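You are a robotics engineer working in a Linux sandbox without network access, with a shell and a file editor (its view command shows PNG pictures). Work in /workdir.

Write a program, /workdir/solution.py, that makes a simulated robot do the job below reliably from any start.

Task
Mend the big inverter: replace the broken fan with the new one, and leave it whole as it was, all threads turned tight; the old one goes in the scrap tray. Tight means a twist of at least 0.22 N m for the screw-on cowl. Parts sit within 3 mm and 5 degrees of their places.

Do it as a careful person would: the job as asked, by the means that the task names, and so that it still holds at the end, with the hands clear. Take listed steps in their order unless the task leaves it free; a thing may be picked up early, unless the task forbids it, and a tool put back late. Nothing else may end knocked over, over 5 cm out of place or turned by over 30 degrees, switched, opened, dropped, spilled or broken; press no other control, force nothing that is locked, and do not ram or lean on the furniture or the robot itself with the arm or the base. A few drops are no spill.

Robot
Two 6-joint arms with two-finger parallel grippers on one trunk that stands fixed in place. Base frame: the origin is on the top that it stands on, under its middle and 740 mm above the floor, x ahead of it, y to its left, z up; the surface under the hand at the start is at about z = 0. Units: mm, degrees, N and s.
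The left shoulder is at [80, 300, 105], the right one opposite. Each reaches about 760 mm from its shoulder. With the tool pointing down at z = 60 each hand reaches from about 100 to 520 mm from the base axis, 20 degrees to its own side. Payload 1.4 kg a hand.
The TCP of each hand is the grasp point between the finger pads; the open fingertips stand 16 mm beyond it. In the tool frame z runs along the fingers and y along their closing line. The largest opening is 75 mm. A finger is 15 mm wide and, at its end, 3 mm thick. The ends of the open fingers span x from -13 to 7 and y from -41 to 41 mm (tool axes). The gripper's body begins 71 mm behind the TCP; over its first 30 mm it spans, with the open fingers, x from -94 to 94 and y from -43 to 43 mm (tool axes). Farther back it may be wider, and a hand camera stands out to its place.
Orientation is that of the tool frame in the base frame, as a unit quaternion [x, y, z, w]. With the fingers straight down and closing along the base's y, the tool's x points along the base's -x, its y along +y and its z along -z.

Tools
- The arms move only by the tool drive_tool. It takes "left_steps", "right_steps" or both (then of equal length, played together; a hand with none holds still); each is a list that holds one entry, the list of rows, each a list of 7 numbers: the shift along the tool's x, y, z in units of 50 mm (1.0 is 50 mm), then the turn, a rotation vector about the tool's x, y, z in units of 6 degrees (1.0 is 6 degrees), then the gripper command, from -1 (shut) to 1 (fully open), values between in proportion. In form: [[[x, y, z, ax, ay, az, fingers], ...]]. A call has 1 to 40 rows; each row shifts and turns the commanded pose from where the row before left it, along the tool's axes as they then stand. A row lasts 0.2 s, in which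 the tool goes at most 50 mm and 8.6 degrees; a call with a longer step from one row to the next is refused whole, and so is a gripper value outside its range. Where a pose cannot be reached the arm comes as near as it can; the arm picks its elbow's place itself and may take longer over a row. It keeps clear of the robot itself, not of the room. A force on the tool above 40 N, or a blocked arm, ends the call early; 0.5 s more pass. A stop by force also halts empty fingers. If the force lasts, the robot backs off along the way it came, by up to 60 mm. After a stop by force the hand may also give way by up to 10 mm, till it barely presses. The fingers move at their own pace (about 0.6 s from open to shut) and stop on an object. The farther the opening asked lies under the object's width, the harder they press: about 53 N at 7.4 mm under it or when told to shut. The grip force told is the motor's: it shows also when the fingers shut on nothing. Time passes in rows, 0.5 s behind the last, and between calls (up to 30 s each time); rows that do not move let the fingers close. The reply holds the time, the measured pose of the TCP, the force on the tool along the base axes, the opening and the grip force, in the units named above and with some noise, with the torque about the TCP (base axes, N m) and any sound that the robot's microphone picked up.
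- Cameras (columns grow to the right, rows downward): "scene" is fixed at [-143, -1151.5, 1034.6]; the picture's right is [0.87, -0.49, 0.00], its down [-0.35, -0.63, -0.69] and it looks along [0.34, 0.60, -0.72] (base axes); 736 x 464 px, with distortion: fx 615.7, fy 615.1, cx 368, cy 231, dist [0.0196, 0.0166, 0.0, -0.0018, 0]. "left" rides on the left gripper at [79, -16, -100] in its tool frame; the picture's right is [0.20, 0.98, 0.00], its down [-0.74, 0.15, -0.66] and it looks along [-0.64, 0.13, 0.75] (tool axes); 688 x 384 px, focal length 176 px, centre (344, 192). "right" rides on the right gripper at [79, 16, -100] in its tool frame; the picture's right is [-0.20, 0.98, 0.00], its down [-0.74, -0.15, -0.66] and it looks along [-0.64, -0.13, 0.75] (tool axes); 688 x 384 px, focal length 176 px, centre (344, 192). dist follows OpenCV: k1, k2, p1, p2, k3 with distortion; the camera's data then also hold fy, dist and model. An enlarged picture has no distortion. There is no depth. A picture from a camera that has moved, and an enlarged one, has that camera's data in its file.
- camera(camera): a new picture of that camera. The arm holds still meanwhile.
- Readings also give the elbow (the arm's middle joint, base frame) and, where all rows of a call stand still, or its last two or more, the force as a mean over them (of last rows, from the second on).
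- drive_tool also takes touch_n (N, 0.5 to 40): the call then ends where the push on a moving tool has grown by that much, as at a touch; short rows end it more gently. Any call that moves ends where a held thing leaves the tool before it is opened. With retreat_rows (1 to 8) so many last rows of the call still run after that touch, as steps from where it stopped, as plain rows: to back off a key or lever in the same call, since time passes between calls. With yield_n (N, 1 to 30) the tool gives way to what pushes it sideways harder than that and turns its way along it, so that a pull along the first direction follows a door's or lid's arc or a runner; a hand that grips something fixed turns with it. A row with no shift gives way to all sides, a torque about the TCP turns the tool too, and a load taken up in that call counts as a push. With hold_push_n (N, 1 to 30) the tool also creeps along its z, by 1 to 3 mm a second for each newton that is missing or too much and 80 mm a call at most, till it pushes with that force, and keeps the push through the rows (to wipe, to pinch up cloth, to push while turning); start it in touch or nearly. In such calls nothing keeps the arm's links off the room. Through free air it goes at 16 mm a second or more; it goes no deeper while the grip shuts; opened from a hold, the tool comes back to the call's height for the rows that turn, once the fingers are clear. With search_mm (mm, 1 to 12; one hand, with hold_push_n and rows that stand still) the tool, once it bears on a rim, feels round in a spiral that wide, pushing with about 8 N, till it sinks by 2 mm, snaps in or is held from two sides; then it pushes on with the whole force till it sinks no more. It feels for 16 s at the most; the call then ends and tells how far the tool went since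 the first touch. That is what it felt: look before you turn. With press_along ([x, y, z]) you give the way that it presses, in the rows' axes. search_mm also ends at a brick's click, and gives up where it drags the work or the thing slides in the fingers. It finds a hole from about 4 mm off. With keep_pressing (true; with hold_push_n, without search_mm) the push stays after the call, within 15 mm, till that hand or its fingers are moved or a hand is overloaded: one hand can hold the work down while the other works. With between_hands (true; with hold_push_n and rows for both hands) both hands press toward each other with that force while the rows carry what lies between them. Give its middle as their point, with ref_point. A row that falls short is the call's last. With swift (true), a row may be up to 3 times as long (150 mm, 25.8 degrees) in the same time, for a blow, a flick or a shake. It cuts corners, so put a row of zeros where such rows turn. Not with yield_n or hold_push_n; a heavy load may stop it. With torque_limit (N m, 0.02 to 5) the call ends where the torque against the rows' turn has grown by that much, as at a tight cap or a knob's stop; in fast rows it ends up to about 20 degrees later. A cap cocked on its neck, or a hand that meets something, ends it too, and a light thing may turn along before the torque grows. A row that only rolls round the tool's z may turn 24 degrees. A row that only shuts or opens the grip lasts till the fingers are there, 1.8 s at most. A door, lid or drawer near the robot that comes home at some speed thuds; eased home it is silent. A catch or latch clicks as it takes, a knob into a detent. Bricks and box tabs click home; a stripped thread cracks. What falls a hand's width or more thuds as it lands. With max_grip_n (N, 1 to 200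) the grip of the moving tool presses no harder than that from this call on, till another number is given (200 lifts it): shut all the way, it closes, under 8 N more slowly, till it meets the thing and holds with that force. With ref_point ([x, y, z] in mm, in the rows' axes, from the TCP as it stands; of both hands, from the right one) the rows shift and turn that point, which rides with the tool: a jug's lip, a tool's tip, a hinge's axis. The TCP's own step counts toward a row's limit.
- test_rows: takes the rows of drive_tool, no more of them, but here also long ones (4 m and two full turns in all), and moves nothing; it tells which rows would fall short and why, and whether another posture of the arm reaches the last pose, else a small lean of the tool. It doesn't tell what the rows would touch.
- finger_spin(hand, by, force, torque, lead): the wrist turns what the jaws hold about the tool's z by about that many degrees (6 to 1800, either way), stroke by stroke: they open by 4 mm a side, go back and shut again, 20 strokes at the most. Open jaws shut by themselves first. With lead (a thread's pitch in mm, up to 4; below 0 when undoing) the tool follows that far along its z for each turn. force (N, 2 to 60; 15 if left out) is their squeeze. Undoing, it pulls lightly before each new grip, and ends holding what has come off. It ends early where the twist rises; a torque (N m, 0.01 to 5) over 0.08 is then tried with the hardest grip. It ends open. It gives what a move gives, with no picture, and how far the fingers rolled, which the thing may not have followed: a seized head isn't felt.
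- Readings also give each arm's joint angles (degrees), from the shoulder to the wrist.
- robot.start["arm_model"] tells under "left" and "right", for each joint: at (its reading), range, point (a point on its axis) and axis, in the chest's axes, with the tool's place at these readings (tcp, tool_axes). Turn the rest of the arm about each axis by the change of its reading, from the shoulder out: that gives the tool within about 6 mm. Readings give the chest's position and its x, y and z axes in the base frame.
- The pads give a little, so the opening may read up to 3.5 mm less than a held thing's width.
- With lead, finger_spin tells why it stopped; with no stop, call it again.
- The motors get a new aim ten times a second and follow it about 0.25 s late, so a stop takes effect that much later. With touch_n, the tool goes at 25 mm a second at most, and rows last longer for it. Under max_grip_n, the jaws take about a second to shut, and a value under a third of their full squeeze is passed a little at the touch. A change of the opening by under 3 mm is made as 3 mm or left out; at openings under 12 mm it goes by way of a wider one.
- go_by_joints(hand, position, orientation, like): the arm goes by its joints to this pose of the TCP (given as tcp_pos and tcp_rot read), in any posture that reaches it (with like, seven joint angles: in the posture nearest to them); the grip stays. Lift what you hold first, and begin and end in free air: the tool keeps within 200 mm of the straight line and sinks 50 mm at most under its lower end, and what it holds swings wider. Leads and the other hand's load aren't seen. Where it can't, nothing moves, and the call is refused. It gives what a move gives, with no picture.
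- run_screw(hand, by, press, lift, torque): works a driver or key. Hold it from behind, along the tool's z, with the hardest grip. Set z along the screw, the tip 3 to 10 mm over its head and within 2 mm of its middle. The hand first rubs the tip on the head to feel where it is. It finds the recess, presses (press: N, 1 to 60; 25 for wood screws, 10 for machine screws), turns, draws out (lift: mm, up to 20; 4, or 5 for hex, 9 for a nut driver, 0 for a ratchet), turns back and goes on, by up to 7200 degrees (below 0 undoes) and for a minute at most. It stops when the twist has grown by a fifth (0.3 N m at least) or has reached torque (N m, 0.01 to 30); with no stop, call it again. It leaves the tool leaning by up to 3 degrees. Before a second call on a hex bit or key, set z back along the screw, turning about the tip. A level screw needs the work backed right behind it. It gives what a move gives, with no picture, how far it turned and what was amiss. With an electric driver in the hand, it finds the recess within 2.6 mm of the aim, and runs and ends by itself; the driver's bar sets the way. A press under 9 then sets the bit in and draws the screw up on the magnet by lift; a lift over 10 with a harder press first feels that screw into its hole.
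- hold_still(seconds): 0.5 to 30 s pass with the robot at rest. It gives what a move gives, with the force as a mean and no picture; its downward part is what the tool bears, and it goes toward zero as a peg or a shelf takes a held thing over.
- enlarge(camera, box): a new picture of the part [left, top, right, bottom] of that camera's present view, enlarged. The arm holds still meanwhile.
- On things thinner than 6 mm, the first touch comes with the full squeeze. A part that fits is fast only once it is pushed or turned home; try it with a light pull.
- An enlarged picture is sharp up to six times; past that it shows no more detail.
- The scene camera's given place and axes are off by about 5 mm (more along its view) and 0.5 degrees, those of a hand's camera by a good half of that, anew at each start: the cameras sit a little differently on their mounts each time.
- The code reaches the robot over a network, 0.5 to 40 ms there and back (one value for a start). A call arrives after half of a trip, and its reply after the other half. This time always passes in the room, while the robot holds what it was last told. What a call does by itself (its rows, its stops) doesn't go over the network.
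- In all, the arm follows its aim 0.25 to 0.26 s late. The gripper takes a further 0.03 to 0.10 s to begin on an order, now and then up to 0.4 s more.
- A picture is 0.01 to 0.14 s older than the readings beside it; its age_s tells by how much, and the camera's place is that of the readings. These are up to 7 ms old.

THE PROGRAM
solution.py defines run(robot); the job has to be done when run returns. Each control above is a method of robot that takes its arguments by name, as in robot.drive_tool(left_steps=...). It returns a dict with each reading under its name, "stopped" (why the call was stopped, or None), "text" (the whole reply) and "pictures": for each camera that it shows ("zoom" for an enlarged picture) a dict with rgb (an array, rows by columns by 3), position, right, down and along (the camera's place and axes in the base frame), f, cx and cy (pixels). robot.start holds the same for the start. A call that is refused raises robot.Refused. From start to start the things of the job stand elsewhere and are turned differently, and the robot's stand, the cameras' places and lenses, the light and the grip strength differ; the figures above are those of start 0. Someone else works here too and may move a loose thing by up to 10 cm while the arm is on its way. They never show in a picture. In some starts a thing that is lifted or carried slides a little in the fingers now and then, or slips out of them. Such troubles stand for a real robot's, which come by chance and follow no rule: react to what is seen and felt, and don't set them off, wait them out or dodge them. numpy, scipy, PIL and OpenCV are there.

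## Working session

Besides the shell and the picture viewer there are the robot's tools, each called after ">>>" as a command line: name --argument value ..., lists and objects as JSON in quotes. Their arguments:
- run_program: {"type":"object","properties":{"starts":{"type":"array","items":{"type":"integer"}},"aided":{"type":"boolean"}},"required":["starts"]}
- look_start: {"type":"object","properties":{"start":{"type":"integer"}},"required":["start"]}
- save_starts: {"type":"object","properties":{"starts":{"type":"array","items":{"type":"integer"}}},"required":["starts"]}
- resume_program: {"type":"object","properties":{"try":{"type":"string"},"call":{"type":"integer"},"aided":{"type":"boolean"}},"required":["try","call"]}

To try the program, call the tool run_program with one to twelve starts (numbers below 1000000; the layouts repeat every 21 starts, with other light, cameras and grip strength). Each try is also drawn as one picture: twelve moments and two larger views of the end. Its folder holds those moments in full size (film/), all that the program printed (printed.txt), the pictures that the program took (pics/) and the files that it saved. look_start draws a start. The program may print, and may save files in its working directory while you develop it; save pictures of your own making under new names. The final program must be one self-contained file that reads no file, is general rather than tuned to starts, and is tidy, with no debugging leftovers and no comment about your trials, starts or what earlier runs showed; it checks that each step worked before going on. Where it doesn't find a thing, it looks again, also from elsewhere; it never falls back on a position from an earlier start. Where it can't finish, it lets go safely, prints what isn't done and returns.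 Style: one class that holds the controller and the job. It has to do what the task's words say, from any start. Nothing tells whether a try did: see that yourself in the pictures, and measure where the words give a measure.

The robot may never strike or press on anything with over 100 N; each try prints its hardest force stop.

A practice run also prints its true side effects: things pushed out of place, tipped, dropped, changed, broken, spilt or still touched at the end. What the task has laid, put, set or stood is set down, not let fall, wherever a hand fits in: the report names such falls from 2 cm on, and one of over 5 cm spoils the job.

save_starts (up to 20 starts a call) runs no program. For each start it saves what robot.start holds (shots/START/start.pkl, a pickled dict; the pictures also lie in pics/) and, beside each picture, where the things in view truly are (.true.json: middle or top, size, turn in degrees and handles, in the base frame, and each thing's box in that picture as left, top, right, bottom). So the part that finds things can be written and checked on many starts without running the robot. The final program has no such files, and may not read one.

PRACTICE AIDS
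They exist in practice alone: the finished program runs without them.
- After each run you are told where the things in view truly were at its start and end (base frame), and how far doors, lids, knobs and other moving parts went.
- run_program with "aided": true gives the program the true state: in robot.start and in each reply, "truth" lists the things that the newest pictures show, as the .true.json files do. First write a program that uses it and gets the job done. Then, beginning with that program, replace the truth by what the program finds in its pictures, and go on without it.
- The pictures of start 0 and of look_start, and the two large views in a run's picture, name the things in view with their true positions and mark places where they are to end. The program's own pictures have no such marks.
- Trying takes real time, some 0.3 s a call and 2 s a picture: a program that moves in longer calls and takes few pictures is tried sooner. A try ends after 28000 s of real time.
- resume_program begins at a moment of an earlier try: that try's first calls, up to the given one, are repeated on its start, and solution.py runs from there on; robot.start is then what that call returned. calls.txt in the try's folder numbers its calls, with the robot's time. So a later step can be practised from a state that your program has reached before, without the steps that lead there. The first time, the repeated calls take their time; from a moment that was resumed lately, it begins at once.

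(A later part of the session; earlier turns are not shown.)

```bash
cd /workdir; cat src/part3.py | sed -n 420,850p
```

```text
        turns = np.arange(0, model.likeness, step) if swing is None else around(swing, step)
        offsets = grid(around(half, 2), around(half, 2), heights)
        pose = recognise(view, model, [guess @ turn(angle * Z) for angle in turns], offsets, spread, covers, enough)
        if pose is None:
            return None
        pose = along_bar(view, pose, model, covers)
        return pose @ turn(model.period * round(wrapped(heading(guess) - heading(pose)) / model.period) * Z)

    def look(self, arm, name, half=12):
        """Measure a thing where it is thought to be; tells whether it is there."""
        model, known = MODELS[name], self.poses[name]
        guess = upright(*known[:3, 3], heading(known))
        if name in self.fallen:
            view = self.snapshot(arm, middle_of(model, known) + grid(*[(-1, 1)] * 3) * (model.span + half))
            pose = recognise_tumbled(view, model, known, self.covers(arm, name))
            if pose is not None and lean(pose) < 35:
                from_above = self.examine(arm, view, name, pose, ASLANT, 16, (-10, 0, 10), enough=0.66)
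                pose = pose if from_above is None and lean(pose) > 15 else from_above
            elif pose is not None and lean(pose) > 120 and model.form.hollow:
                pose = pose @ turn(gap(pose, known)[3:] @ pose[:3, 2] * Z)
            pose = pose if pose is not None and self.plausible(view, name, pose) else None
        elif name == "inverter":
            view = self.snapshot(arm, surroundings(model, guess, half))
            pose = self.examine(arm, view, name, shift(0, 0, -guess[2, 3]) @ guess, AT_NECK, 8, swing=6)
        else:
            view = self.snapshot(arm, surroundings(model, guess, half))
            pose = self.examine(arm, view, name, guess, ON_BENCH, half + 2, (-5, 0, 5))
            if pose is not None and name == "tray":
                pose[2, 3] = 0
        if pose is not None:
            self.poses[name] = pose
        return pose is not None

    def plausible(self, view, name, pose):
        """Whether a pose can be a thing's: not sunk in the bench or in another thing, and of the thing's colour."""
        model, others = MODELS[name], self.things(name, "tray")
        corners, middle = placed(pose, model.solids[0].corners), middle_of(model, pose)
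        inside = middle + (np.linspace(0.2, 0.9, 8)[:, None, None] * (corners - middle)).reshape(-1, 3)
        return (min(corners[:, 2].min(), self.clearance(corners, others)) > -12
                and self.clearance(placed(pose, (model.top - 3) * Z[None]), others) > 3
                and redness(view, inside) < 0.4 and model.tones[0] < tone(view, inside) < model.tones[1])

    def likely_places(self, arm, name, heights, last):
        """Where a camera's whole view shows something like a thing, the likeliest places first."""
        model, view, covers, places = MODELS[name], self.snapshot(arm), self.covers(arm, name, "tray"), []
        eye = view.pose[:3, 3]
        for height in heights:
            for place, contrast in zip(*blobs(view, model, height, *ZONE)):
                middle = (place + model.top * Z)[None]
                if name in self.fallen:
                    patch = middle + grid(around(20, 5), around(20, 5), [0])
                    possible = (height == 0 or self.on_inverter(place, 10)) and redness(view, patch) < 0.45
                    middle = eye + (middle - eye) * (eye[2] - height - 5) / (eye[2] - middle[0, 2])
                else:
                    possible = name in ("cowl", "old fan") or self.clearance(middle, self.things(name)) > 15
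                if possible and not hidden(eye, middle, covers)[0]:
                    nearness = 0 if last is None else np.exp(-length(place[:2] - last[:2, 3]) / 150)
                    places.append((contrast * (1 + 2 * nearness), place))
        return [place for _, place in sorted(places, key=lambda entry: -entry[0])]

    def on_inverter(self, point, margin):
        return self.clearance(point[None], [(self.poses["inverter"], LADEN_INVERTER)]) < margin

    def check_place(self, arm, name, place, last):
        """Tell from an enlarged picture whether a thing stands upright at a place."""
        model = MODELS[name]
        half = max(model.span / 2, 26)
        view = self.snapshot(arm, surroundings(model, frame(place), half + 4))
        guess = upright(*place, 0 if last is None else heading(last))
        spread, heights = (ON_BENCH, (0,)) if arm is None or arm.calibrated else (LOOSE, (-14, 0, 14))
        pose = self.examine(arm, view, name, guess, spread, half, heights, enough=0.66)
        if pose is not None:
            eye, middle = view.pose[:3, 3], pose[:3, 3] + model.top * Z
            if spread is ON_BENCH:
                middle = eye + (middle - eye) * (place[2] + model.top - eye[2]) / (middle[2] - eye[2])
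            self.poses[name] = upright(*middle[:2], place[2], heading(pose))
        return pose is not None

    def viewpoints(self, name):
        """Take a hand's camera to one place after another above a thing; the other arm's, where the first can't go."""
        model, height, reached = MODELS[name], self.poses[name][2, 3], 0
        for arm in sorted(self.arms, key=lambda arm: (not arm.calibrated, self.distance(arm, self.poses[name]))):
            for swing, back in ((0, 0), (50, 0), (-50, 0), (25, 20), (-25, 20), (0, 55), (-30, 55), (30, 55)):
                spot = upright(*middle_of(model, self.poses[name])[:2], height + 2 * model.radius + 45,
                               self.bearing(arm, self.poses[name]) + swing)
                self.use(arm)
                with suppress(RuntimeError):
                    if self.approach(arm, spot @ shift(-back, 0, 0) @ turn(-12 * Y) @ FLIP):
                        reached += 1
                        yield arm
            if reached > 1:
                return

    def study(self, name, place):
        """Tell whether a fallen thing lies at a place, and how. Unless it stands upright, two views have to agree."""
        self.poses[name], sights = frame(place), []
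        for count, arm in enumerate(self.viewpoints(name), 1):
            if self.look(arm, name, 25):
                pose = self.poses[name]
                agreed = any(length(pose[:3, 3] - other[:3, 3]) < 9 and pose[:3, 2] @ other[:3, 2] > 0.99
                             for other in sights)
                if agreed or lean(pose) < 4 and abs(pose[2, 3]) < 10:
                    self.studied = name
                    return True
                sights.append(pose)
            if count > 2 * len(sights) + 1 or count == 5:
                break
        return False

    def lookouts(self, last):
        """The cameras to search with, one after the other; the arms are taken to new places in between."""
        arms = sorted(self.arms, key=lambda arm: (arm is not self.main, arm.side))
        if last is not None:
            yield min(arms, key=lambda arm: length(gap(self.tool(arm), last)[:3]))
        yield None
        for arm in arms:
            bearings = -arm.side * np.array((0, 40, 75, -40, -75) if arm is self.main else (0, 40, 75))
            aim = -arm.side * 30 if last is None else self.bearing(arm, last)
            for bearing in sorted(bearings, key=lambda bearing: abs(bearing - aim)):
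                self.use(arm)
                if self.approach(arm, self.post(arm, bearing, 0 if arm is self.main else 230)):
                    yield arm
                    yield None

    def search(self, name, heights=(0,)):
        """Find a thing anew: with the cameras as they stand, then from other places."""
        last, was_fitted = self.poses.get(name), self.at_neck(name) is not None
        if name in self.fallen or not any(self.check_place(arm, name, place, last) for arm in self.lookouts(last)
                                          for place in self.likely_places(arm, name, heights, last)[:3]):
            if last is None or name == "tray" or "inverter" not in self.poses:
                raise RuntimeError(f"the {name} was not found")
            self.fallen.add(name)
            return self.search_fallen(name, last)
        if was_fitted and self.at_neck(name) is None and self.poses[name][2, 3] > 40:
            self.find_inverter(self.poses["inverter"], 110)

    def search_fallen(self, name, last):
        neck, below, studied = self.poses["inverter"][:3, 3] + 80 * Z, middle_of(MODELS[name], last) * (1, 1, 0), []
        first = neck if length((below - neck)[:2]) < 45 else below + 88 * Z * self.on_inverter(below, 0)
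        self.lost = True
        for arm in self.lookouts(last):
            places = [first, *self.likely_places(arm, name, (0, 88), last)]
            places.insert(5, neck)
            for place in [place for place in places if all(length(place - other) > 30 for other in studied)][:2]:
                studied.append(place)
                if self.study(name, place):
                    self.lost = False
                    return self.note_if_upright(name)
        self.poses[name] = last
        raise RuntimeError(f"the {name} was not found")

    def note_if_upright(self, name):
        """A thing that has landed level on the bench, or a cowl back on its neck, counts as fallen no longer."""
        pose = np.linalg.inv(self.poses["inverter"]) @ self.poses[name]
        on_neck = name == "cowl" and length(pose[:2, 3]) < 6 and pose[2, 3] < 96
        if lean(pose) < 4 and (pose[2, 3] < 14 or on_neck):
            self.fallen.discard(name)

    def find_inverter(self, guess, half, turns=(0,)):
        """Recognise the inverter from above a guessed place; what sits in it goes along if it has been moved."""
        arm, fitted = self.main, {name: self.at_neck(name) for name in self.poses}
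        self.use(arm)
        for side in (0, 20, -20):
            self.travel(arm, self.post(arm, self.bearing(arm, guess) + side, self.distance(arm, guess) - 90))
            view = self.snapshot(arm)
            guesses = [guess @ turn(angle * Z) for angle in turns]
            reddest = max(guesses, key=lambda pose: redness(view, placed(pose, LID)))
            pose = self.examine(arm, view, "inverter", reddest, AT_NECK, half, swing=30, enough=0.52)
            if pose is not None and redness(view, placed(pose, LID)) > 0.2:
                self.poses["inverter"] = pose
                self.poses.update({name: pose @ inside for name, inside in fitted.items() if inside is not None})
                return
        raise RuntimeError("the inverter was not found")

    def check_inverter(self, arm):
        """Measure the inverter from close by; failing that, make sure from above that it has not been moved."""
        if not self.look(arm, "inverter"):
            known, tool = self.poses["inverter"], self.tool(arm)
            self.find_inverter(known, 110)
            if length(gap(known, self.poses["inverter"])) > 6:
                raise RuntimeError("the inverter was not where it had been")
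            self.travel(arm, tool)

    def see_fingertips(self, arm):
        """Where the fingertips appear in the tool frame, by the camera's stated mount; None against a dark ground."""
        view = self.snapshot(arm, placed(self.tool(arm), grid((-30, 18), (-54, 54), (-10, 25))))
        view.pose = arm.mount
        tips, offsets = finger_shape(arm.opening, np.sign(arm.mount[1, 3])), grid(*[around(11, 1)] * 3)
        scores = match(view, slope_fields(view, 3), np.eye(4), tips, offsets)
        pose, share, _ = fit(view, shift(*offsets[scores.argmax()]), tips, (5, 5, 5, 0.3, 0.3, 0.3), reach=1)
        return placed(pose, 10 * Z[None])[0] if share > 0.65 else None

    def calibrate(self, arm, name):
        """Learn the arm's errors by viewing a thing that stands level at a known height from several sides."""
        model, sights, tips = MODELS[name], [], None
        self.poses[name][2, 3] *= self.poses[name][2, 3] > 20
        self.use(arm)
        self.set_fingers(arm, 75)
        for x, y, z, swing, tilt in CALIBRATION_VIEWS:
            known = self.poses[name]
            spot = upright(*known[:3, 3], self.bearing(arm, known)) @ upright(x, y, model.height + z, swing)
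            if not self.approach(arm, spot @ turn(-tilt * Y) @ FLIP):
                continue
            if tips is None:
                tips = self.see_fingertips(arm)
            half = (40, 20, 14)[min(len(sights), 2)]
            view = self.snapshot(arm, surroundings(model, known, half))
            pose = self.examine(arm, view, name, known, LOOSE, half, around(half / 3, 7))
            if pose is not None:
                sights.append((view.joints, np.linalg.inv(view.pose) @ pose @ shift(0, 0, model.top)))
                misses = self.solve_errors(arm, name, sights, tips)
            if len(sights) >= 5 and tips is not None or not sights and swing:
                break
        if len(sights) < 3 or np.median(length(misses[:, :3])) > 2.5:
            arm.errors = np.zeros(15)
            self.search(name, (known[2, 3],))
            raise RuntimeError(f"the {name} was not seen well enough to calibrate the {arm.name} arm")
        arm.calibrated = True

    def solve_errors(self, arm, name, sights, tips):
        model, known = MODELS[name], self.poses[name]
        joints, seen = (np.array(part) for part in zip(*sights))
        first = backward(arm.build, arm.first)
        noise = np.repeat((0.5, 0.25) if name == "cowl" else (0.8, 0.8), 3)

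        def misses(values):
            mark = upright(*values[15:17], known[2, 3] + model.top, values[17])
            poses = self.true_tool(arm, joints, values) @ nudged(arm.mount, values[9:15]) @ seen
            steps = np.array([gap(mark, pose @ turn(model.likeness * round(
                wrapped(values[17] - heading(pose)) / model.likeness) * Z)) for pose in poses])
            return steps

        def residuals(values):
            scaled = (misses(values) / noise).ravel()
            drift = self.true_tool(arm, first, values)[0, :3, 3] - arm.first[:3, 3]
            parts = [scaled / (1 + scaled ** 2 / 6) ** 0.25, drift / 6, values[:6] / (0.7, 0.7, 0.7, 4, 4, 4),
                     values[9:12] / 5, values[12:15] / 0.3]
            if tips is not None:
                moved = nudged(arm.mount, values[9:15]) @ np.linalg.inv(arm.mount)
                parts.append((placed(moved, tips[None])[0] - 10 * Z) / 0.5)
            return np.concatenate(parts)

        latest = self.true_tool(arm, joints[-1], arm.errors)[0] @ nudged(arm.mount, arm.errors[9:]) @ seen[-1]
        values = least_squares(residuals, np.r_[arm.errors, latest[:2, 3], heading(latest)]).x
        arm.errors = values[:15]
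        self.poses[name] = upright(*values[15:17], known[2, 3], values[17])
        return misses(values)

    def find_fallen(self, arm):
        name, arm.load = arm.load, None
        self.poses[name] = frame(middle_of(MODELS[name], self.tool(arm) @ arm.held) * (1, 1, 0))
        self.fallen.add(name)
        self.set_fingers(arm, 75)
        self.rise(arm, max(190 - self.tool(arm)[2, 3], 15))
        self.search(name)
        raise RuntimeError(f"the {name} slipped out of the hand")

    def check_load(self, arm):
        """Measure how the thing sits in the hand."""
        model = MODELS[arm.load]
        view = self.snapshot(arm, surroundings(model, self.tool(arm) @ arm.held, 8))
        view.pose = nudged(arm.mount, arm.errors[9:])
        guesses = [shift(0, 0, 10) @ turn(angle * Y) @ shift(0, 0, -10) @ arm.held for angle in around(20, 4)]
        fingers = [(np.eye(4), finger, 1.5) for finger in finger_solids(arm.opening)]
        pose = recognise(view, model, guesses, grid(around(12, 1.5), [0], around(18, 1.5)), IN_HAND, fingers, 0.68)
        arm.measured = pose is not None
        if arm.measured:
            arm.held = pose

    # Choosing grips and places

    def strain(self, arm, name, tools, margin):
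        """A cost for each tool pose: infinite where it is barred, too low, or it or its lift is near a joint's end."""
        costs = np.full(tools.shape[:-2], np.inf)
        usable = hand_height(tools) > 2 * margin - 2
        for barred in arm.barred:
            usable &= abs((tools - barred) / (0.14, 0.14, 0.14, 30)).max((-1, -2)) > 1
        if usable.any():
            rise = 10 if name in self.fallen else MODELS[name].rise
            joints, lifted = (self.joints_for(arm, shift(0, 0, z) @ tools[usable]) for z in (0, rise))
            leeway = np.minimum(self.leeway(arm, joints), self.leeway(arm, lifted))
            effort = 0.1 * abs(joints[:, 5]) + 0.3 * abs(joints[:, 4] - 90) + 2 * np.maximum(10 - leeway, 0)
            costs[usable] = np.where(leeway > margin, effort, np.inf)
        return costs

    def crowding(self, pose, grip, obstacles, margin):
        """A cost for how near the hand comes to anything on its way to a grip on a thing at a pose."""
        rooms = []
        for points in (HAND, finger_points(min(grip.width + 17, 75))):
            points = placed(pose, np.vstack([placed(grip.pose, points) + step * grip.away for step in (0, HOVER)]))
            rooms.append(min(self.clearance(points, obstacles), points[:, 2].min()))
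        return 3 * max(6 - rooms[1], 0) if rooms[0] > margin and rooms[1] > 0 else np.inf

    def choose(self, arm, name, goals, margin, source, grips, accept=None):
        """The best of the grips on a thing at source (None: in the hand) and the index of a goal for it, or None."""
        obstacles = self.furniture(arm) + self.things(name)
        tools, costs = np.array([grip.pose for grip in grips]), np.array([grip.cost for grip in grips], float)
        if source is not None:
            costs += self.strain(arm, name, source @ tools, margin)
            for index in np.flatnonzero(np.isfinite(costs)):
                costs[index] += self.crowding(source, grips[index], obstacles, margin)
        usable, refused = np.flatnonzero(np.isfinite(costs)), set()
        if len(usable) == 0 or not goals:
            return None
        poses, goal_costs = stacked(goals), np.c_[[cost for _, cost in goals]]
        costs = costs[usable] + goal_costs + self.strain(arm, name, poses @ tools[usable], margin)
        for flat in np.argsort(costs, axis=None)[:3000]:
            goal, index = np.unravel_index(flat, costs.shape)
            if np.isinf(costs[goal, index]):
                break
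            if goal not in refused and self.crowding(poses[goal, 0], grips[usable[index]], obstacles, margin) < np.inf:
                if accept is None or accept(poses[goal, 0]):
                    return grips[usable[index]], goal
                refused.add(goal)
        return None

    def free_spots(self, name, step=25):
        """Places on the bench, each with its cost, where a thing has room around it."""
        neck, radius = self.poses["inverter"][:3, 3], 1.25 * MODELS[name].radius
        spots = grid(np.arange(130, 481, step), neck[1] + around(450, step), [2])
        others = [pose[:3, 3] for other, pose in self.poses.items() if other not in (name, "inverter")]
        spare = self.clearance(spots[:, None], self.furniture(self.main) + self.things(name)) - radius
        nearest = cdist(spots[:, :2], np.array(others + self.avoided)[:, :2]).min(1)
        spare = np.minimum(spare, nearest - 75 - radius / 2)
        away = length(spots[:, :2] - neck[:2])
        costs = 0.08 * away + 0.5 * np.maximum(45 - spare, 0) + 0.6 * np.maximum(spots[:, 0] - (SHELF - 140), 0)
        usable = (spare > 8) & (self.main.side * (spots[:, 1] - neck[1]) < 280)
        return [(upright(*spot[:2], 0, yaw), cost) for spot, cost in zip(spots[usable], costs[usable])
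                for yaw in range(0, 360, 30)]

    def spots_near(self, name, pose, step):
        return [(spot, cost + 0.05 * length(spot[:2, 3] - pose[:2, 3])) for spot, cost in self.free_spots(name, step)]

    def slanted_spots(self, name, attitudes, penalty):
        """Places for a thing that is tipped by an angle toward one of its sides; best with its high side to the arm."""
        spots = self.free_spots(name, 50)
        poses, costs, places = stacked(spots)[:, 0], np.array([cost for _, cost in spots]), []
        outward = (poses[:, :3, 3] - self.main.build.base)[:, :2]
        facing = (poses[:, :2, 0] * outward).sum(1) / length(outward)
        for angle, side in attitudes:
            awkward = 0.2 * abs(length(outward) - 360) + 25 * np.sign(angle - 89) * facing
            places += zip(poses @ tipped(MODELS[name], angle, side), costs + awkward + penalty + angle)
        return places

    def tipping_spots(self, name):
        """Where a thing that is held by its rim can be set on its far edge, to sink upright as the hand draws off."""
        return self.slanted_spots(name, grid(TIPS, MODELS[name].form.sides), 100)

    def resting_spots(self, name):
        return self.slanted_spots(name, MODELS[name].form.rests, 200)

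    def plan(self, name, goals):
        """The arm and grip that take a thing to one of the goals, or else to a spot on the bench on the way."""
        model, source, fallen = MODELS[name], self.poses[name], name in self.fallen
        usual, every = usual_grips(model), all_grips(model)
        arms = sorted((arm for arm in self.arms if arm.calibrated or not fallen),
                      key=lambda arm: self.distance(arm, source))
        finishers = [self.main] + [arm for arm in arms if arm is not self.main and name == "old fan"]
        spots = self.spots_near(name, source, 50 if fallen else 25)

        def leads_on(spot):
            return any(self.choose(arm, name, goals, 9, spot, usual) for arm in finishers)

        def can_be_righted(spot):
            return self.choose(self.main, name, [(spot, 0)], 9, spot, righting)

        ways = [(finishers, goals, usual, None), (arms, spots, every if fallen else usual, leads_on)]
        trials = [(margin, way) for margin in (7, 3) for way in ways]
        if fallen:
            resting, righting = self.resting_spots(name), righting_grips(model)
            ways = [(arms, self.tipping_spots(name), righting, None), (arms, resting, every, can_be_righted),
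                    (arms, spots + resting, every, None)]
        else:
            ways = [(arms, spots, every, leads_on), (arms, spots, every, None)]
        trials += [(margin, way) for way in ways for margin in (7, 3)]
        for margin, (hands, places, choices, accept) in trials:
            for arm in hands:
                choice = self.choose(arm, name, places, margin, source, choices, accept)
                if choice:
                    return arm, choice[0], None if places is goals else places[choice[1]][0]
        self.widen_choice(name)
        raise RuntimeError(f"no grip on the {name} was within reach")

    def widen_choice(self, name):
        """Find a thing anew; if that shows nothing new, get the other arm ready, or else drag it into the open."""
        known = self.poses[name]
        for arm in self.arms:
            arm.barred.clear()
        self.search(name)
        if length(gap(known, self.poses[name])) > 15:
            return
        for arm in self.arms:
            marks = [other for other in ("cowl", "filter", "new fan") if self.stands(other)
                     and max(self.distance(arm, self.poses[thing]) for thing in (name, other)) < 470]
            if marks and not arm.calibrated:
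                return self.calibrate(arm, marks[0])
        for arm in self.arms:
            if arm.calibrated and self.drag(arm, name):
                return self.search(name)

    def stands(self, name):
        """Whether a thing stands upright on the bench."""
        return name in self.poses and not self.holder(name) and name not in self.fallen and self.poses[name][2, 3] < 14

    # Taking and placing

    def clasp(self, arm, name, grip):
        """Shut the fingers on a thing and check its width."""
        self.set_fingers(arm, 0)
        if abs(arm.opening - grip.width) > 3:
            self.set_fingers(arm, grip.width + 24)
            raise RuntimeError(f"the fingers missed the {name}")
        meant, found = np.linalg.inv(grip.pose), np.linalg.inv(self.tool(arm)) @ self.poses[name]
        arm.grip, arm.held = grip, nudged(meant, gap(meant, found) * (1, 0, 1, 0, 1, 0))

    def drag(self, arm, name):
        """Slide a thing to a free spot with the shut fingertips on its top; tells whether there was a way to."""
        model, source = MODELS[name], self.poses[name]
        corners, middle = placed(source, model.solids[0].corners), middle_of(model, source)
        tops = corners[corners[:, 2] > corners[:, 2].max() - 4]
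        touches = [pinch(np.linalg.inv(source) @ upright(*point + 0.15 * (middle - point) + 9 * Z, yaw), tilt, 0, 0)
                   for point in tops for yaw, tilt in grid(range(0, 360, 30), (-25, 0, 25, 45))]
        steps = [spot[:3, 3] - middle * (1, 1, 0) for spot, _ in self.free_spots(name) if heading(spot) == 0]
        goals = [(shift(*step) @ source, length(step)) for step in steps if 50 < length(step) < 150
                 and self.clearance(middle + np.outer((0.3, 0.6), step), self.things(name)) > model.radius - 5]
        for _ in range(10):
            choice = self.choose(arm, name, goals, 3, source, touches)
            if choice is None or self.on_inverter(middle, 0):
                break
            start, end = (pose @ choice[0].pose for pose in (source, goals[choice[1]][0]))
            self.use(arm)
```

```bash
cd /workdir; cat src/part3.py | sed -n 850,1262p
```

```text
            self.use(arm)
            self.set_fingers(arm, 0)
            if self.approach(arm, start, HOVER * Z):
                self.lower(arm, start, 10)
                self.drive(arm, self.line(arm, self.tool(arm), gap(start, end)[:3])[1:], 5, **self.pushing(arm, 5))
                self.rise(arm, 60)
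                self.settle(arm, shift(0, 0, 70) @ end, 3, 3)
                self.set_fingers(arm, 75)
                return True
        return False

    def let_go(self, arm, height):
        """Ease the push, open the fingers and draw them off the load, so steeply that it can't ride along on one."""
        self.drive(arm, arm.joints[None], 4)
        name, arm.load = arm.load, None
        pose = self.poses[name] = self.tool(arm) @ arm.held
        (self.fallen.add if lean(pose) > 30 else self.fallen.discard)(name)
        away = pose[:3, :3] @ arm.grip.away
        pitch = max(38 - np.degrees(np.arcsin(min(away[2], 1))), 0) * (lean(pose) < 60)
        self.set_fingers(arm, arm.opening + 16 + 0.4 * pitch)
        if pitch:
            back = pitch * away * (1, 1, 0) / length(away[:2])
            spin = np.cross(back, Z)
            self.glide(arm, nudged(self.tool(arm), np.r_[1.4 * back, spin]))
            away = turn(spin)[:3, :3] @ away
        self.rise(arm, height, up=away)

    def confirm(self, arm, name):
        """Whether a thing lies about where its grip was planned. One just studied from above is trusted once."""
        known, trusted, self.studied = self.poses[name], self.studied == name and name in self.fallen, None
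        seen = self.look(arm, name, 22)
        step = gap(known, self.poses[name])
        if seen and length(step[:3]) < 15 and length(step[3:]) < 10:
            return True
        if trusted:
            self.poses[name] = known
        elif not seen or name in self.fallen:
            self.search(name, (0, 55, 88) if name == "old fan" else (0, 88))
        return trusted

    def fetch(self, name, goals):
        """Pick a thing up with a grip that suits its goals; gives the spot on the way, if one is needed."""
        for _ in range(25):
            known = self.poses[name]
            arm, grip, stop = self.plan(name, goals())
            self.use(arm)
            if not arm.calibrated:
                self.calibrate(arm, name)
                continue
            self.set_fingers(arm, grip.width + 17)
            if self.approach(arm, known @ grip.pose, HOVER * known[:3, :3] @ grip.away) and self.confirm(arm, name):
                break
        else:
            raise RuntimeError(f"the {name} was not where it had been seen")
        target, up = self.poses[name] @ grip.pose, self.poses[name][:3, :3] @ grip.away
        self.settle(arm, shift(*28 * up) @ target, 2.5, 2)
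        if self.lower(arm, target, touch=9, step=6, up=up) > 5:
            self.rise(arm, 25, up=up)
            arm.barred.append(target)
            raise RuntimeError(f"the fingers were stopped short of the {name}")
        self.settle(arm, target, 1.5, 3)
        self.clasp(arm, name, grip)
        arm.load = name
        under_shelf = placed(self.poses[name], MODELS[name].solids[0].corners)[:, 0].max() + 5 - SHELF
        if under_shelf > 0 and middle_of(MODELS[name], self.poses[name])[2] < 60:
            self.glide(arm, shift(-under_shelf, 0, 3) @ self.tool(arm), 4)
        self.rise(arm, 12, 3)
        self.rise(arm, MODELS[name].rise - 8)
        self.check_load(arm)
        return stop

    def carry(self, arm, goals, height):
        """Take the load to a height above the best of the goals; gives that goal's index, or None if none suits."""
        grip = Record(**{**vars(arm.grip), "pose": np.linalg.inv(arm.held)})
        for _ in range(25):
            choice = self.choose(arm, arm.load, goals, 2, None, [grip])
            if choice is None:
                break
            if self.approach(arm, goals[choice[1]][0] @ grip.pose, height * Z):
                self.check_load(arm)
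                return choice[1]
        return None

    def deliver(self, arm, goals, height):
        index = self.carry(arm, goals, height)
        if index is None:
            self.set_down(arm)
            raise RuntimeError("the grip did not suit the goal")
        return index

    def put(self, arm, place):
        """Lower the load till it stands, let go, and see that it is there."""
        name = arm.load
        target = place @ np.linalg.inv(arm.held)
        self.settle(arm, shift(0, 0, self.tool(arm)[2, 3] - target[2, 3]) @ target, 3, 3)
        refusals = sum(length(place[:3, 3] - other) < 25 for other in self.avoided)
        if self.lower(arm, target, 20, step=6) > (15 if arm.measured else 25) + 3 * refusals:
            self.avoided.append(place[:3, 3])
            self.rise(arm, 30)
            self.check_load(arm)
            raise RuntimeError(f"something is in the way of the {name}")
        self.let_go(arm, 45)
        self.poses[name] = place
        if lean(place) < 50:
            self.fallen.discard(name)
            self.poses[name] = upright(*middle_of(MODELS[name], place)[:2], 0, heading(place))
        if not self.look(arm, name, 18):
            if lean(place) > 10:
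                self.fallen.add(name)
            self.search(name)

    def set_down(self, arm, stop=None):
        """Set the load down on the bench: at the planned stop, else upright anywhere, else as the grip allows."""
        name = arm.load
        spots = [(stop, -99)] * (stop is not None) + self.spots_near(name, self.tool(arm), 25)
        spots += self.tipping_spots(name) + self.resting_spots(name) if name in self.fallen else []
        index = self.carry(arm, spots, LOOSE_HEIGHT + 8)
        if index is None:
            raise RuntimeError(f"no room to set the {name} down")
        self.put(arm, spots[index][0])

    def holder(self, name):
        return next((arm for arm in self.arms if arm.load == name), None)

    def take(self, name, goals):
        """Get a thing into a hand that can bring it to its goals, by way of the bench if need be."""
        for _ in range(6):
            stop = None if self.holder(name) else self.fetch(name, goals)
            if stop is None:
                return self.holder(name)
            self.set_down(self.holder(name), stop)
        raise RuntimeError(f"the {name} could not be brought within reach")

    def set_aside(self, name):
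        """See to it that a thing stands upright on the bench."""
        for _ in range(6):
            if self.stands(name):
                return
            stop = None if self.holder(name) else self.fetch(name, lambda: self.free_spots(name))
            self.set_down(self.holder(name), stop)
        raise RuntimeError(f"the {name} could not be set aside")

    def at_neck(self, name):
        """A thing's pose in the inverter's frame, if it sits over the neck."""
        if name not in self.poses or "inverter" not in self.poses or self.holder(name) or name in self.fallen:
            return None
        pose = np.linalg.inv(self.poses["inverter"]) @ self.poses[name]
        return pose if length(pose[:2, 3]) < 15 and pose[2, 3] > 40 else None

    def seats(self, name, yaws):
        return [(self.poses["inverter"] @ upright(0, 0, MODELS[name].rest, yaw), cost) for yaw, cost in yaws]

    def insert(self, name, yaws):
        """Bring a thing over the neck, line it up by sight and lower it to where it comes to rest.

        While a thing hides the neck's far side, the neck seems farther from the camera by that thing's parallax.
        """
        model = MODELS[name]
        arm = self.take(name, lambda: self.seats(name, yaws))
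        yaw = yaws[self.deliver(arm, self.seats(name, yaws), model.seat + model.rise - model.rest + 2)]

        def target():
            tool = self.seats(name, [yaw])[0][0] @ np.linalg.inv(arm.held)
            return shift(*model.parallax * tool[:2, 0], 0) @ tool

        for attempt in range(7):
            self.check_inverter(arm)
            aside = upright(0, 0, 0, 72 * attempt)[:3, 0] * (1.1 if attempt > 1 else 0)
            above = model.entry - model.rest
            self.settle(arm, shift(*aside[:2], above + 18) @ target(), 1.5, 3)
            if self.lower(arm, shift(*aside) @ target(), 5) < 3.5:
                return arm
            self.glide(arm, shift(0, 0, above + 18) @ target(), 4)
            self.check_load(arm)
        self.set_down(arm)
        raise RuntimeError(f"the {name} did not go in")

    # The cowl's thread

    def grip_cowl(self, way):
        """Grip the cowl's bar, by its sides or its ends, at the start of a stroke; way 1 undoes, -1 tightens."""
        arm, model = self.main, MODELS["cowl"]
        known = self.poses["cowl"]
        swing = way * (heading(known) - self.bearing(arm, known))
        yaw = way * ((swing + 55) % 90 - 55 - swing)
        grip = handle_grip(model, 90 * round(yaw / 90), STROKE_TILT)
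        target = shift(0, 0, 2) @ known @ grip.pose
        self.set_fingers(arm, 75)
        if length(gap(self.tool(arm), target)[:3]) < 15:
            self.glide(arm, shift(0, 0, target[2, 3] + 1 - self.tool(arm)[2, 3]) @ self.tool(arm), 3)
            self.drive(arm, np.linspace(backward(arm.build, arm.command)[0], self.joints_for(arm, target)[0], 14)[1:])
            self.settle(arm, target, 2.5, 2)
        else:
            self.travel(arm, shift(0, 0, 30) @ target)
        if not self.look(arm, "cowl") or length(gap(known, self.poses["cowl"])[3:]) > 20:
            self.rise(arm, 40)
            self.search("cowl", (88,))
            raise RuntimeError("the cowl was not where it had been")
        target = self.poses["cowl"] @ grip.pose
        if self.tool(arm)[2, 3] > target[2, 3] + 10:
            self.lower(arm, target, touch=9, step=6)
        self.settle(arm, target, 1.2, 3)
        self.clasp(arm, "cowl", grip)

    def twist(self, angle, step=6.0, **options):
        """Turn the gripped cowl along its thread; gives the reply."""
        arm = self.main
        before, axis = self.tool(arm) @ arm.held, frame(self.poses["cowl"][:3, 3])
        start = self.true_tool(arm, backward(arm.build, arm.command) - arm.lag, arm.errors)[0]
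        angles = np.linspace(0, angle, int(abs(angle) / step) + 2)[1:]
        tools = np.array([axis @ upright(0, 0, PITCH * a / 360, a) @ np.linalg.inv(axis) @ start for a in angles])
        reply = self.drive(arm, self.joints_for(arm, tools), **options)
        done = wrapped(heading(self.tool(arm) @ arm.held) - heading(before))
        self.turned += done
        self.poses["cowl"] = axis @ upright(0, 0, PITCH * done / 360, heading(self.tool(arm) @ arm.held))
        return reply

    def stroke_left(self, way):
        """The angle from the hand's present turn to the end of a stroke."""
        return wrapped(self.bearing(self.main, self.poses["cowl"]) + way * 46 - heading(self.tool(self.main) @ FLIP))

    def lifts_off(self):
        """Try the gripped cowl with a light pull, and take it up if it is free."""
        arm, tool = self.main, self.tool(self.main)
        if self.glide(arm, shift(0, 0, 14) @ tool, 2, touch_n=9)["stopped"] or self.tool(arm)[2, 3] < tool[2, 3] + 7:
            self.settle(arm, tool, 1.5, 1)
            return False
        arm.load = "cowl"
        self.rise(arm, 28)
        self.check_load(arm)
        return True

    def unscrew(self):
        """Undo the cowl by quarter turns until it lifts off. Once it is loose, no twist may drag the inverter round."""
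        for count in range(20):
            self.grip_cowl(1)
            if count == 0 and self.turned > FREE_TURN and self.lifts_off():
                return
            self.twist(self.stroke_left(1), **({"torque_limit": 0.9} if self.turned > FREE_TURN else {}))
            if self.turned > FREE_TURN and self.lifts_off():
                return
            self.set_fingers(self.main, 75)
        raise RuntimeError("the cowl did not come off")

    def screw_on(self):
        """Do the cowl up by quarter turns, pressing lightly, till the twist rises, and then tighten it."""
        arm, idle = self.main, []
        for _ in range(18):
            if arm.fingers > -1:
                self.grip_cowl(-1)
            if not idle:
                self.stay(arm, 5, **self.pushing(arm, 6))
            reply = self.twist(self.stroke_left(-1), 5, torque_limit=0.3, **self.pushing(arm, 5))
            idle.append(arm.torque)
            self.stay(arm, 4, **self.pushing(arm, 1))
            if (reply["stopped"] or idle[-1] > np.median(idle) + 0.25) and self.tighten(min(np.median(idle), 0.3)):
                self.set_fingers(arm, 75)
                self.rise(arm, 30)
                return True
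            self.set_fingers(arm, 75)
        return False

    def tighten(self, idle):
        """Turn on in small steps till the twist is well over that of free turning; False if the cowl goes along."""
        for _ in range(12):
            self.twist(-2, rests=3)
            if self.main.torque > idle + TWIST:
                return True
        return False

    # The job

    def survey(self):
        for arm in self.arms:
            if arm.reading[2, 3] < 200:
                self.rise(arm, 215 - arm.reading[2, 3], 15)
        for arm in self.arms:
            self.park(arm)
        seat = MODELS["cowl"].seat
        self.search("cowl", (seat,))
        cowl = self.poses["cowl"] = upright(*self.poses["cowl"][:2, 3], seat, heading(self.poses["cowl"]))
        self.main = min(self.arms, key=lambda arm: self.distance(arm, cowl))
        self.calibrate(self.main, "cowl")
        self.find_inverter(upright(*self.poses["cowl"][:2, 3], 0, 0), 2, range(0, 360, 5))
        for name in ("tray", "new fan"):
            self.search(name)

    def remove_cowl(self):
        if self.at_neck("cowl") is not None:
            self.unscrew()
        self.set_aside("cowl")

    def remove_filter(self):
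        if self.filter_yaw is None:
            self.filter_yaw = heading(self.inspect("filter"))
        self.set_aside("filter")

    def inspect(self, name):
        """Look at the inverter and at a thing that should sit in it; gives that thing's pose in the inverter."""
        arm, model = self.main, MODELS[name]
        seat = self.poses["inverter"] @ shift(0, 0, model.seat)
        self.poses.setdefault(name, seat)
        self.use(arm)
        height = max(model.seat + model.height + 38, 150)
        for swing in (0, 40, -40):
            self.travel(arm, upright(*seat[:2, 3], height, self.bearing(arm, seat) + swing) @ turn(-12 * Y) @ FLIP)
            if name != "cowl":
                self.check_inverter(arm)
            if self.look(arm, name):
                return np.linalg.inv(self.poses["inverter"]) @ self.poses[name]
        raise RuntimeError(f"the {name} was not seen in the inverter")

    def tray_places(self):
        return [(self.poses["tray"] @ upright(x, y, 4, yaw), np.hypot(x, y) + 0.2 * abs(wrapped(yaw, 90)))
                for x, y, yaw in grid((-7, 0, 7), (-7, 0, 7), range(0, 360, 15))]

    def scrap_old_fan(self):
        if "old fan" not in self.poses:
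            self.inspect("old fan")
        if self.holder("old fan") or not self.in_tray():
            arm = self.take("old fan", self.tray_places)
            for _ in range(3):
                known, index = self.poses["tray"], self.deliver(arm, self.tray_places(), 45)
                if not self.look(arm, "tray", 20):
                    self.search("tray")
                elif length(gap(known, self.poses["tray"])[:3]) < 15:
                    self.put(arm, self.tray_places()[index][0])
                    break
        if self.holder("old fan") or not self.in_tray():
            raise RuntimeError("the old fan is not in the tray")

    def in_tray(self):
        middle = middle_of(MODELS["old fan"], np.linalg.inv(self.poses["tray"]) @ self.poses["old fan"])
        return (abs(middle) < (50, 40, 38)).all()

    def seated(self, name):
        pose = self.inspect(name)
        return length(pose[:2, 3]) < 5 and abs(pose[2, 3] - MODELS[name].seat) < 3 and lean(pose) < 3

    def fit_new_fan(self):
        self.snapped = False
        arm = self.insert("new fan", [(0, 0), (180, 0)])
        for force in (12, 18, 24, 30):
            if not self.snapped:
                self.glide(arm, shift(0, 0, -14) @ self.tool(arm), 1.5, touch_n=force)
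        if not self.snapped:
            self.rise(arm, 50)
            raise RuntimeError("the new fan did not snap in")
        self.let_go(arm, 40)

    def fit_filter(self):
        arm = self.insert("filter", [(self.filter_yaw + yaw, 30 * (yaw != 0)) for yaw in range(0, 360, 60)])
        self.let_go(arm, 30)
        if not self.seated("filter"):
            raise RuntimeError("the filter does not sit in its place")

    def fit_cowl(self):
        if self.at_neck("cowl") is None:
            arm = self.insert("cowl", [(yaw, 0) for yaw in range(0, 360, 15)])
            self.poses["cowl"], arm.load = self.tool(arm) @ arm.held, None
            self.fallen.discard("cowl")
        if not (self.screw_on() and self.seated("cowl")):
            self.turned = FREE_TURN
            self.unscrew()
            raise RuntimeError("the cowl did not run down its thread")

    def attempt(self, step, tries=10):
        for left in range(tries)[::-1]:
            try:
                return step()
            except RuntimeError as setback:
                print(f"Setback: {setback}.")
                for arm in self.arms:
                    if arm.load is None and arm.fingers == -1:
                        self.set_fingers(arm, arm.opening + 16)
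                if not left:
                    raise

    def unload(self, arm):
        """Set the load down in a free place; failing that, lower it where it is till it bears on something."""
        try:
            self.attempt(lambda: arm.load and self.set_down(arm), 3)
        except RuntimeError:
            if arm.load:
                self.lower(arm, shift(0, 0, 20 - self.tool(arm)[2, 3]) @ self.tool(arm), step=6)
                self.let_go(arm, 45)

    def withdraw(self):
        """Set down whatever is held and take the hands clear."""
        for arm in self.arms:
            try:
                if arm.load:
                    self.unload(arm)
                self.attempt(lambda: self.park(arm), 2)
            except RuntimeError as setback:
                print(f"The {arm.name} hand stays where it is: {setback}.")

    def run(self):
        steps = [("find the parts", self.survey), ("take the cowl off", self.remove_cowl),
                 ("take the filter out", self.remove_filter), ("scrap the old fan", self.scrap_old_fan),
                 ("fit the new fan", self.fit_new_fan), ("put the filter back", self.fit_filter),
                 ("screw the cowl on tight", self.fit_cowl)]
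        try:
            while steps:
                self.attempt(steps[0][1])
                print(f"Done: {steps.pop(0)[0]}.")
        except Exception as trouble:
            print(f"Not done ({trouble}): " + ", ".join(title for title, _ in steps) + ".")
        self.withdraw()


def run(robot):
    Mender(robot).run()
```

```bash
cd /workdir; cat dev/lay.py; cat dev/build.sh; cat src/tail.py
```

```text
"""Kinematic dry run of the whole job on random layouts."""
import sys,os; os.environ['OMP_NUM_THREADS']='1'; os.environ['OPENBLAS_NUM_THREADS']='1'; sys.path.insert(0,'/workdir/dev')
from mc import *
class Dry3(Dry2):
    def drive(s,arm,joints,*a,**k):
        l=s.leeway(arm,joints).min()
        if l<0: s.out.append(f'LEE{l:.0f}')
        Dry.drive(s,arm,joints); s.snapped=True; return {'stopped':None}
    def calibrate(s,arm,name):
        model=MODELS[name]; known=s.poses[name]; n=0; s.use(arm); s.set_fingers(arm,75)
        for x,y,z,swing,tilt in CALIBRATION_VIEWS:
            spot=upright(*known[:3,3],s.bearing(arm,known))@upright(x,y,model.height+z,swing)
            n+=s.approach(arm,spot@turn(-tilt*Y)@FLIP)
        if n<5: s.out.append(f'CAL{n}')
        arm.calibrated=True
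    def clasp(s,arm,name,grip):
        arm.opening=grip.width; arm.grip=grip; arm.held=nudged(np.linalg.inv(grip.pose),s.rng.normal(0,.7,6)*(2,0,2,0,1,0)); arm.fingers=-1
    def set_fingers(s,arm,o): arm.opening=min(o,75); arm.fingers=o/37.5-1
    def put(s,arm,place): Mender.put(s,arm,place); s.out.append(f'{arm.name[0]}put')
    def tighten(s,idle): return True
    def twist(s,angle,*a,**k):
        r=Mender.twist(s,angle,*a,**k); s.main.torque=0.1 if s.turned>20 else 0.9; return r
    def stay(s,arm,*a,**k): pass
    def seated(s,name): s.inspect(name); return True
    def survey(s):
        for a in s.arms: s.drive(a,s.within_reach(a,a.home)[None])
        true=dict(s.poses); s.poses={'cowl':true['cowl']}
        s.calibrate(s.main,'cowl'); g=true['cowl']; s.travel(s.main,s.post(s.main,s.bearing(s.main,g),s.distance(s.main,g)-90)); s.poses=true
def layout(rng):
    left=rng.random()<.3
    for _ in range(9999):
        inv=upright(rng.uniform(235,435),rng.uniform(140,365)*(1 if left else -1),0,rng.uniform(-170,-10)+180*(rng.random()<WIDE))
        fan=upright(rng.uniform(95,465),inv[1,3]+rng.uniform(-130,380),0,rng.uniform(0,360)); tray=upright(rng.uniform(195,440),inv[1,3]-rng.uniform(230,480),0,rng.uniform(-130,-50))
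        neck=inv@shift(45,0,0); P=lambda n,p:placed(p,np.vstack([q.corners for q in MODELS[n].solids])); I=[(neck,q) for q in MODELS['inverter'].solids]
        bases=[(np.eye(4),drum([50],(0,90),middle=b)) for b in((0,0),(60,300),(60,-300))]; C=Mender.clearance
        if P('inverter',neck)[:,0].max()<510 and tray[1,3]>-660 and min(C(P('new fan',fan),I),C(P('tray',tray),I))>55 and min(C(P(n,p),bases) for n,p in(('inverter',neck),('new fan',fan),('tray',tray)))>15 and length(fan[:2,3]-tray[:2,3])>170: return neck,fan,tray
WIDE=float(os.environ.get('WIDE',0))
def job(seed):
    rng=np.random.default_rng(seed); m=mk(seed%21); m.__class__=Dry3; m.rng=rng; m.out=[]; m.bad=0; m.low=99
    neck,fan,tray=layout(rng); m.poses={'inverter':neck,'new fan':fan,'tray':tray,'cowl':neck@upright(0,0,86,rng.uniform(-10,70))}; m.main=m.arms[int(neck[1,3]<0)]
    ok=1; t0=time.time()
    for step in (m.survey,m.remove_cowl,m.remove_filter,m.scrap_old_fan,m.fit_new_fan,m.fit_filter,m.fit_cowl,m.withdraw):
        for _ in range(4):
            try: step(); break
            except RuntimeError as e: m.out.append(f'!{step.__name__}:{str(e)[:28]}')
        else: ok=0; break
    f=lambda p:f'{p[0,3]:.0f},{p[1,3]:.0f},{heading(p):.0f}'
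    return ok,seed,f'neck {f(neck)} fan {f(fan)} tray {f(tray)}',m.out,time.time()-t0
if __name__=='__main__':
    from multiprocessing import Pool
    a,b=map(int,sys.argv[1:3]); n=0
    with Pool(2) as P:
        for ok,seed,lay,out,t in P.imap(job,range(a,b)):
            n+=ok; odd=list(dict.fromkeys(o for o in out if 'put' not in o))
            if odd or len(out)>5: print('ok' if ok else 'FAIL',seed,lay,odd[:4],len(out),f'{t:.0f}s',flush=True)
    print(n,'of',b-a)
#!/bin/sh
cd /workdir/src; cat part1.py part2.py part3.py > /tmp/core.py
if [ "$1" = final ]; then cp /tmp/core.py ../solution.py; else cat /tmp/core.py tail.py > ../solution.py; fi
python3 -c "import ast;ast.parse(open('/workdir/solution.py').read())"


# ---- development logging (not part of the final program)
import pickle, builtins, time, traceback
np.set_printoptions(precision=1, suppress=True, linewidth=200)
_LOG = open('log.txt', 'w', buffering=1); _S = Record(n=0, depth=0, v=0, truth={}, me=None, t0=time.time(), fits=[])
def _log(*a): builtins.print(f'[{_S.n}]' + ' ' * _S.depth, *a, file=_LOG)
def print(*a):
    _log('PRINT', *a)
    if a[0].startswith('Not done'): _log(traceback.format_exc()[-900:])
    if not a[0].startswith('Done'): builtins.print(*a); _log('  TRUTH', [(n, t['centre'][:2], t['foot_top_z'][0], t['yaw'], t['tilt']) for n, t in _S.truth.items() if 'foot_top_z' in t and n != 'leaflet'])
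def _fmt(x):
    if isinstance(x, np.ndarray) and x.shape == (4, 4):
        f = x if x[2, 2] > 0 else x @ FLIP
        return f'<{x[0,3]:.1f} {x[1,3]:.1f} {x[2,3]:.1f} y{heading(f):.1f} l{lean(f):.1f}>'
    if isinstance(x, Record): return getattr(x, 'name', None) or (f'grip(w{x.width} c{x.cost:.0f} phi{180 - lean(x.pose):.0f})' if hasattr(x, 'width') else 'R')
    if isinstance(x, np.ndarray) and x.shape == (3,): return str(x)
    if isinstance(x, float): return f'{x:.2f}'
    if isinstance(x, (tuple, list)) and len(x) < 7: return '(' + ' '.join(map(_fmt, x)) + ')'
    if isinstance(x, (str, int, bool, np.bool_)) or x is None: return str(x)
    return '.'
def _trace(name):
    f = getattr(Mender, name)
    def g(self, *a, **k):
        _S.me = self; _log(name, *map(_fmt, a)); _S.depth += 1
        try: r = f(self, *a, **k)
        finally: _S.depth -= 1
        if r is not None: _log(' =', _fmt(r))
        return r
    setattr(Mender, name, g)
for _n in 'travel approach lower look check_place study search calibrate check_load plan clasp fetch put set_down insert grip_cowl twist tighten inspect find_inverter find_fallen drag'.split(): _trace(_n)
_call = Mender.call
def _c(self, control, **k):
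    if time.time() - _S.t0 > 2600: _log('PRINT Not done: dev time limit'); raise SystemExit
    r = _call(self, control, **k); _S.n += 1
    for t in r.get('truth', []): _S.truth[t['name']] = t
    if control == 'test_rows' and 'fall short' in r['text']: _log('   test', r['text'][:260].replace('\n', ' '))
    if control == 'drive_tool':
        arm = self.arms[0 if 'left_steps' in k else 1]; h = arm.name
        extra = [l for l in r['text'].split('\n') if not l.startswith(('left', 'right', 'chest', 'time', 'truth', 'stopped in')) or 'short' in l or 'reach' in l]
        _log(f"   d{len(k[h + '_steps'][0])}", _fmt(self.tool(arm)), 'e', gap(arm.command, arm.reading), 'F', r[h + '_force'], 'Tz', arm.torque, 'o', arm.opening, 'STOP ' + r['stopped'][11:17] + r['stopped'][30:70] if r['stopped'] else '', extra or '')
    return r
Mender.call = _c
_fit = fit
def fit(view, pose, edges, spread, bodies=(), reach=3.0):
    r = _fit(view, pose, edges, spread, bodies, reach); _S.fits.append(r); return r
_rec = recognise
def recognise(view, model, guesses, offsets, spread, bodies=(), *k):
    name = next(n for n, m in MODELS.items() if m.edges is model.edges); _S.v += 1; _S.fits = []
    r = _rec(view, model, guesses, offsets, spread, bodies, *k); p, share, count = max(_S.fits[1::2], key=lambda f: f[1] * f[2] / (f[2] + 6))
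    if r is not None and spread is not IN_HAND: p = along_bar(view, p, model, bodies)
    T = _S.me.tool(_S.me.holder(name)) if spread is IN_HAND else np.eye(4)
    tn = {'cowl': 'screw-on cowl', 'filter': 'dust filter', 'old fan': 'broken fan', 'tray': 'scrap tray', 'inverter': 'big inverter'}.get(name, name); t = _S.truth.get(tn)
    _log(f'   v{_S.v}', name, 'OK' if r is not None else 'FAIL', _fmt(T @ p), f'{share:.2f} {count}', ('slid', gap(_S.me.holder(name).held, p)) if spread is IN_HAND else '', 'truth', t and (t['centre'][:2], t['foot_top_z'][0], t['yaw'], t['tilt']))
    v = Record(**{**vars(view), 'rgb': cv2.imencode('.jpg', view.rgb.astype(np.uint8), [cv2.IMWRITE_JPEG_QUALITY, 97])[1]})
    pickle.dump((name, v, guesses, offsets, spread, bodies, r, p, t and {**t, 'T': T}), open(f'v{_S.v}.pkl', 'wb'))
    return r
_tum = recognise_tumbled
def recognise_tumbled(view, model, guess, bodies):
    name = next(n for n, m in MODELS.items() if m is model); _S.v += 1; r = _tum(view, model, guess, bodies); _S.fits = []
    tn = {'cowl': 'screw-on cowl', 'filter': 'dust filter', 'old fan': 'broken fan'}.get(name, name); t = _S.truth.get(tn)
    _log(f'   t{_S.v}', name, 'FAIL' if r is None else f'OK {r[:3, 3] + r[:3, 2] * model.height / 2} lean {lean(r):.0f} axis {r[:3, 2]}', 'truth', t and (t['centre'], t['tilt']))
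    v = Record(**{**vars(view), 'rgb': cv2.imencode('.jpg', view.rgb.astype(np.uint8), [cv2.IMWRITE_JPEG_QUALITY, 97])[1]})
    pickle.dump((name, v, guess, None, None, bodies, r, guess if r is None else r, t), open(f'v{_S.v}.pkl', 'wb'))
    return r
_solve = Mender.solve_errors
def _s(self, arm, name, sights, tips):
    r = _solve(self, arm, name, sights, tips); _log('   errors', arm.errors, 'tips', tips, 'rms', np.sqrt((r ** 2).mean(0)).round(2).tolist(), _fmt(self.poses[name])); return r
Mender.solve_errors = _s
_attempt = Mender.attempt
def _a(self, step, tries=10):
    pickle.dump({k: v for k, v in vars(self).items() if k != 'robot'}, open(f'state{_S.n}.pkl', 'wb')); _log('STEP', step.__name__, f'real {time.time() - _S.t0:.0f}s')
    return _attempt(self, step, tries)
Mender.attempt = _a
```

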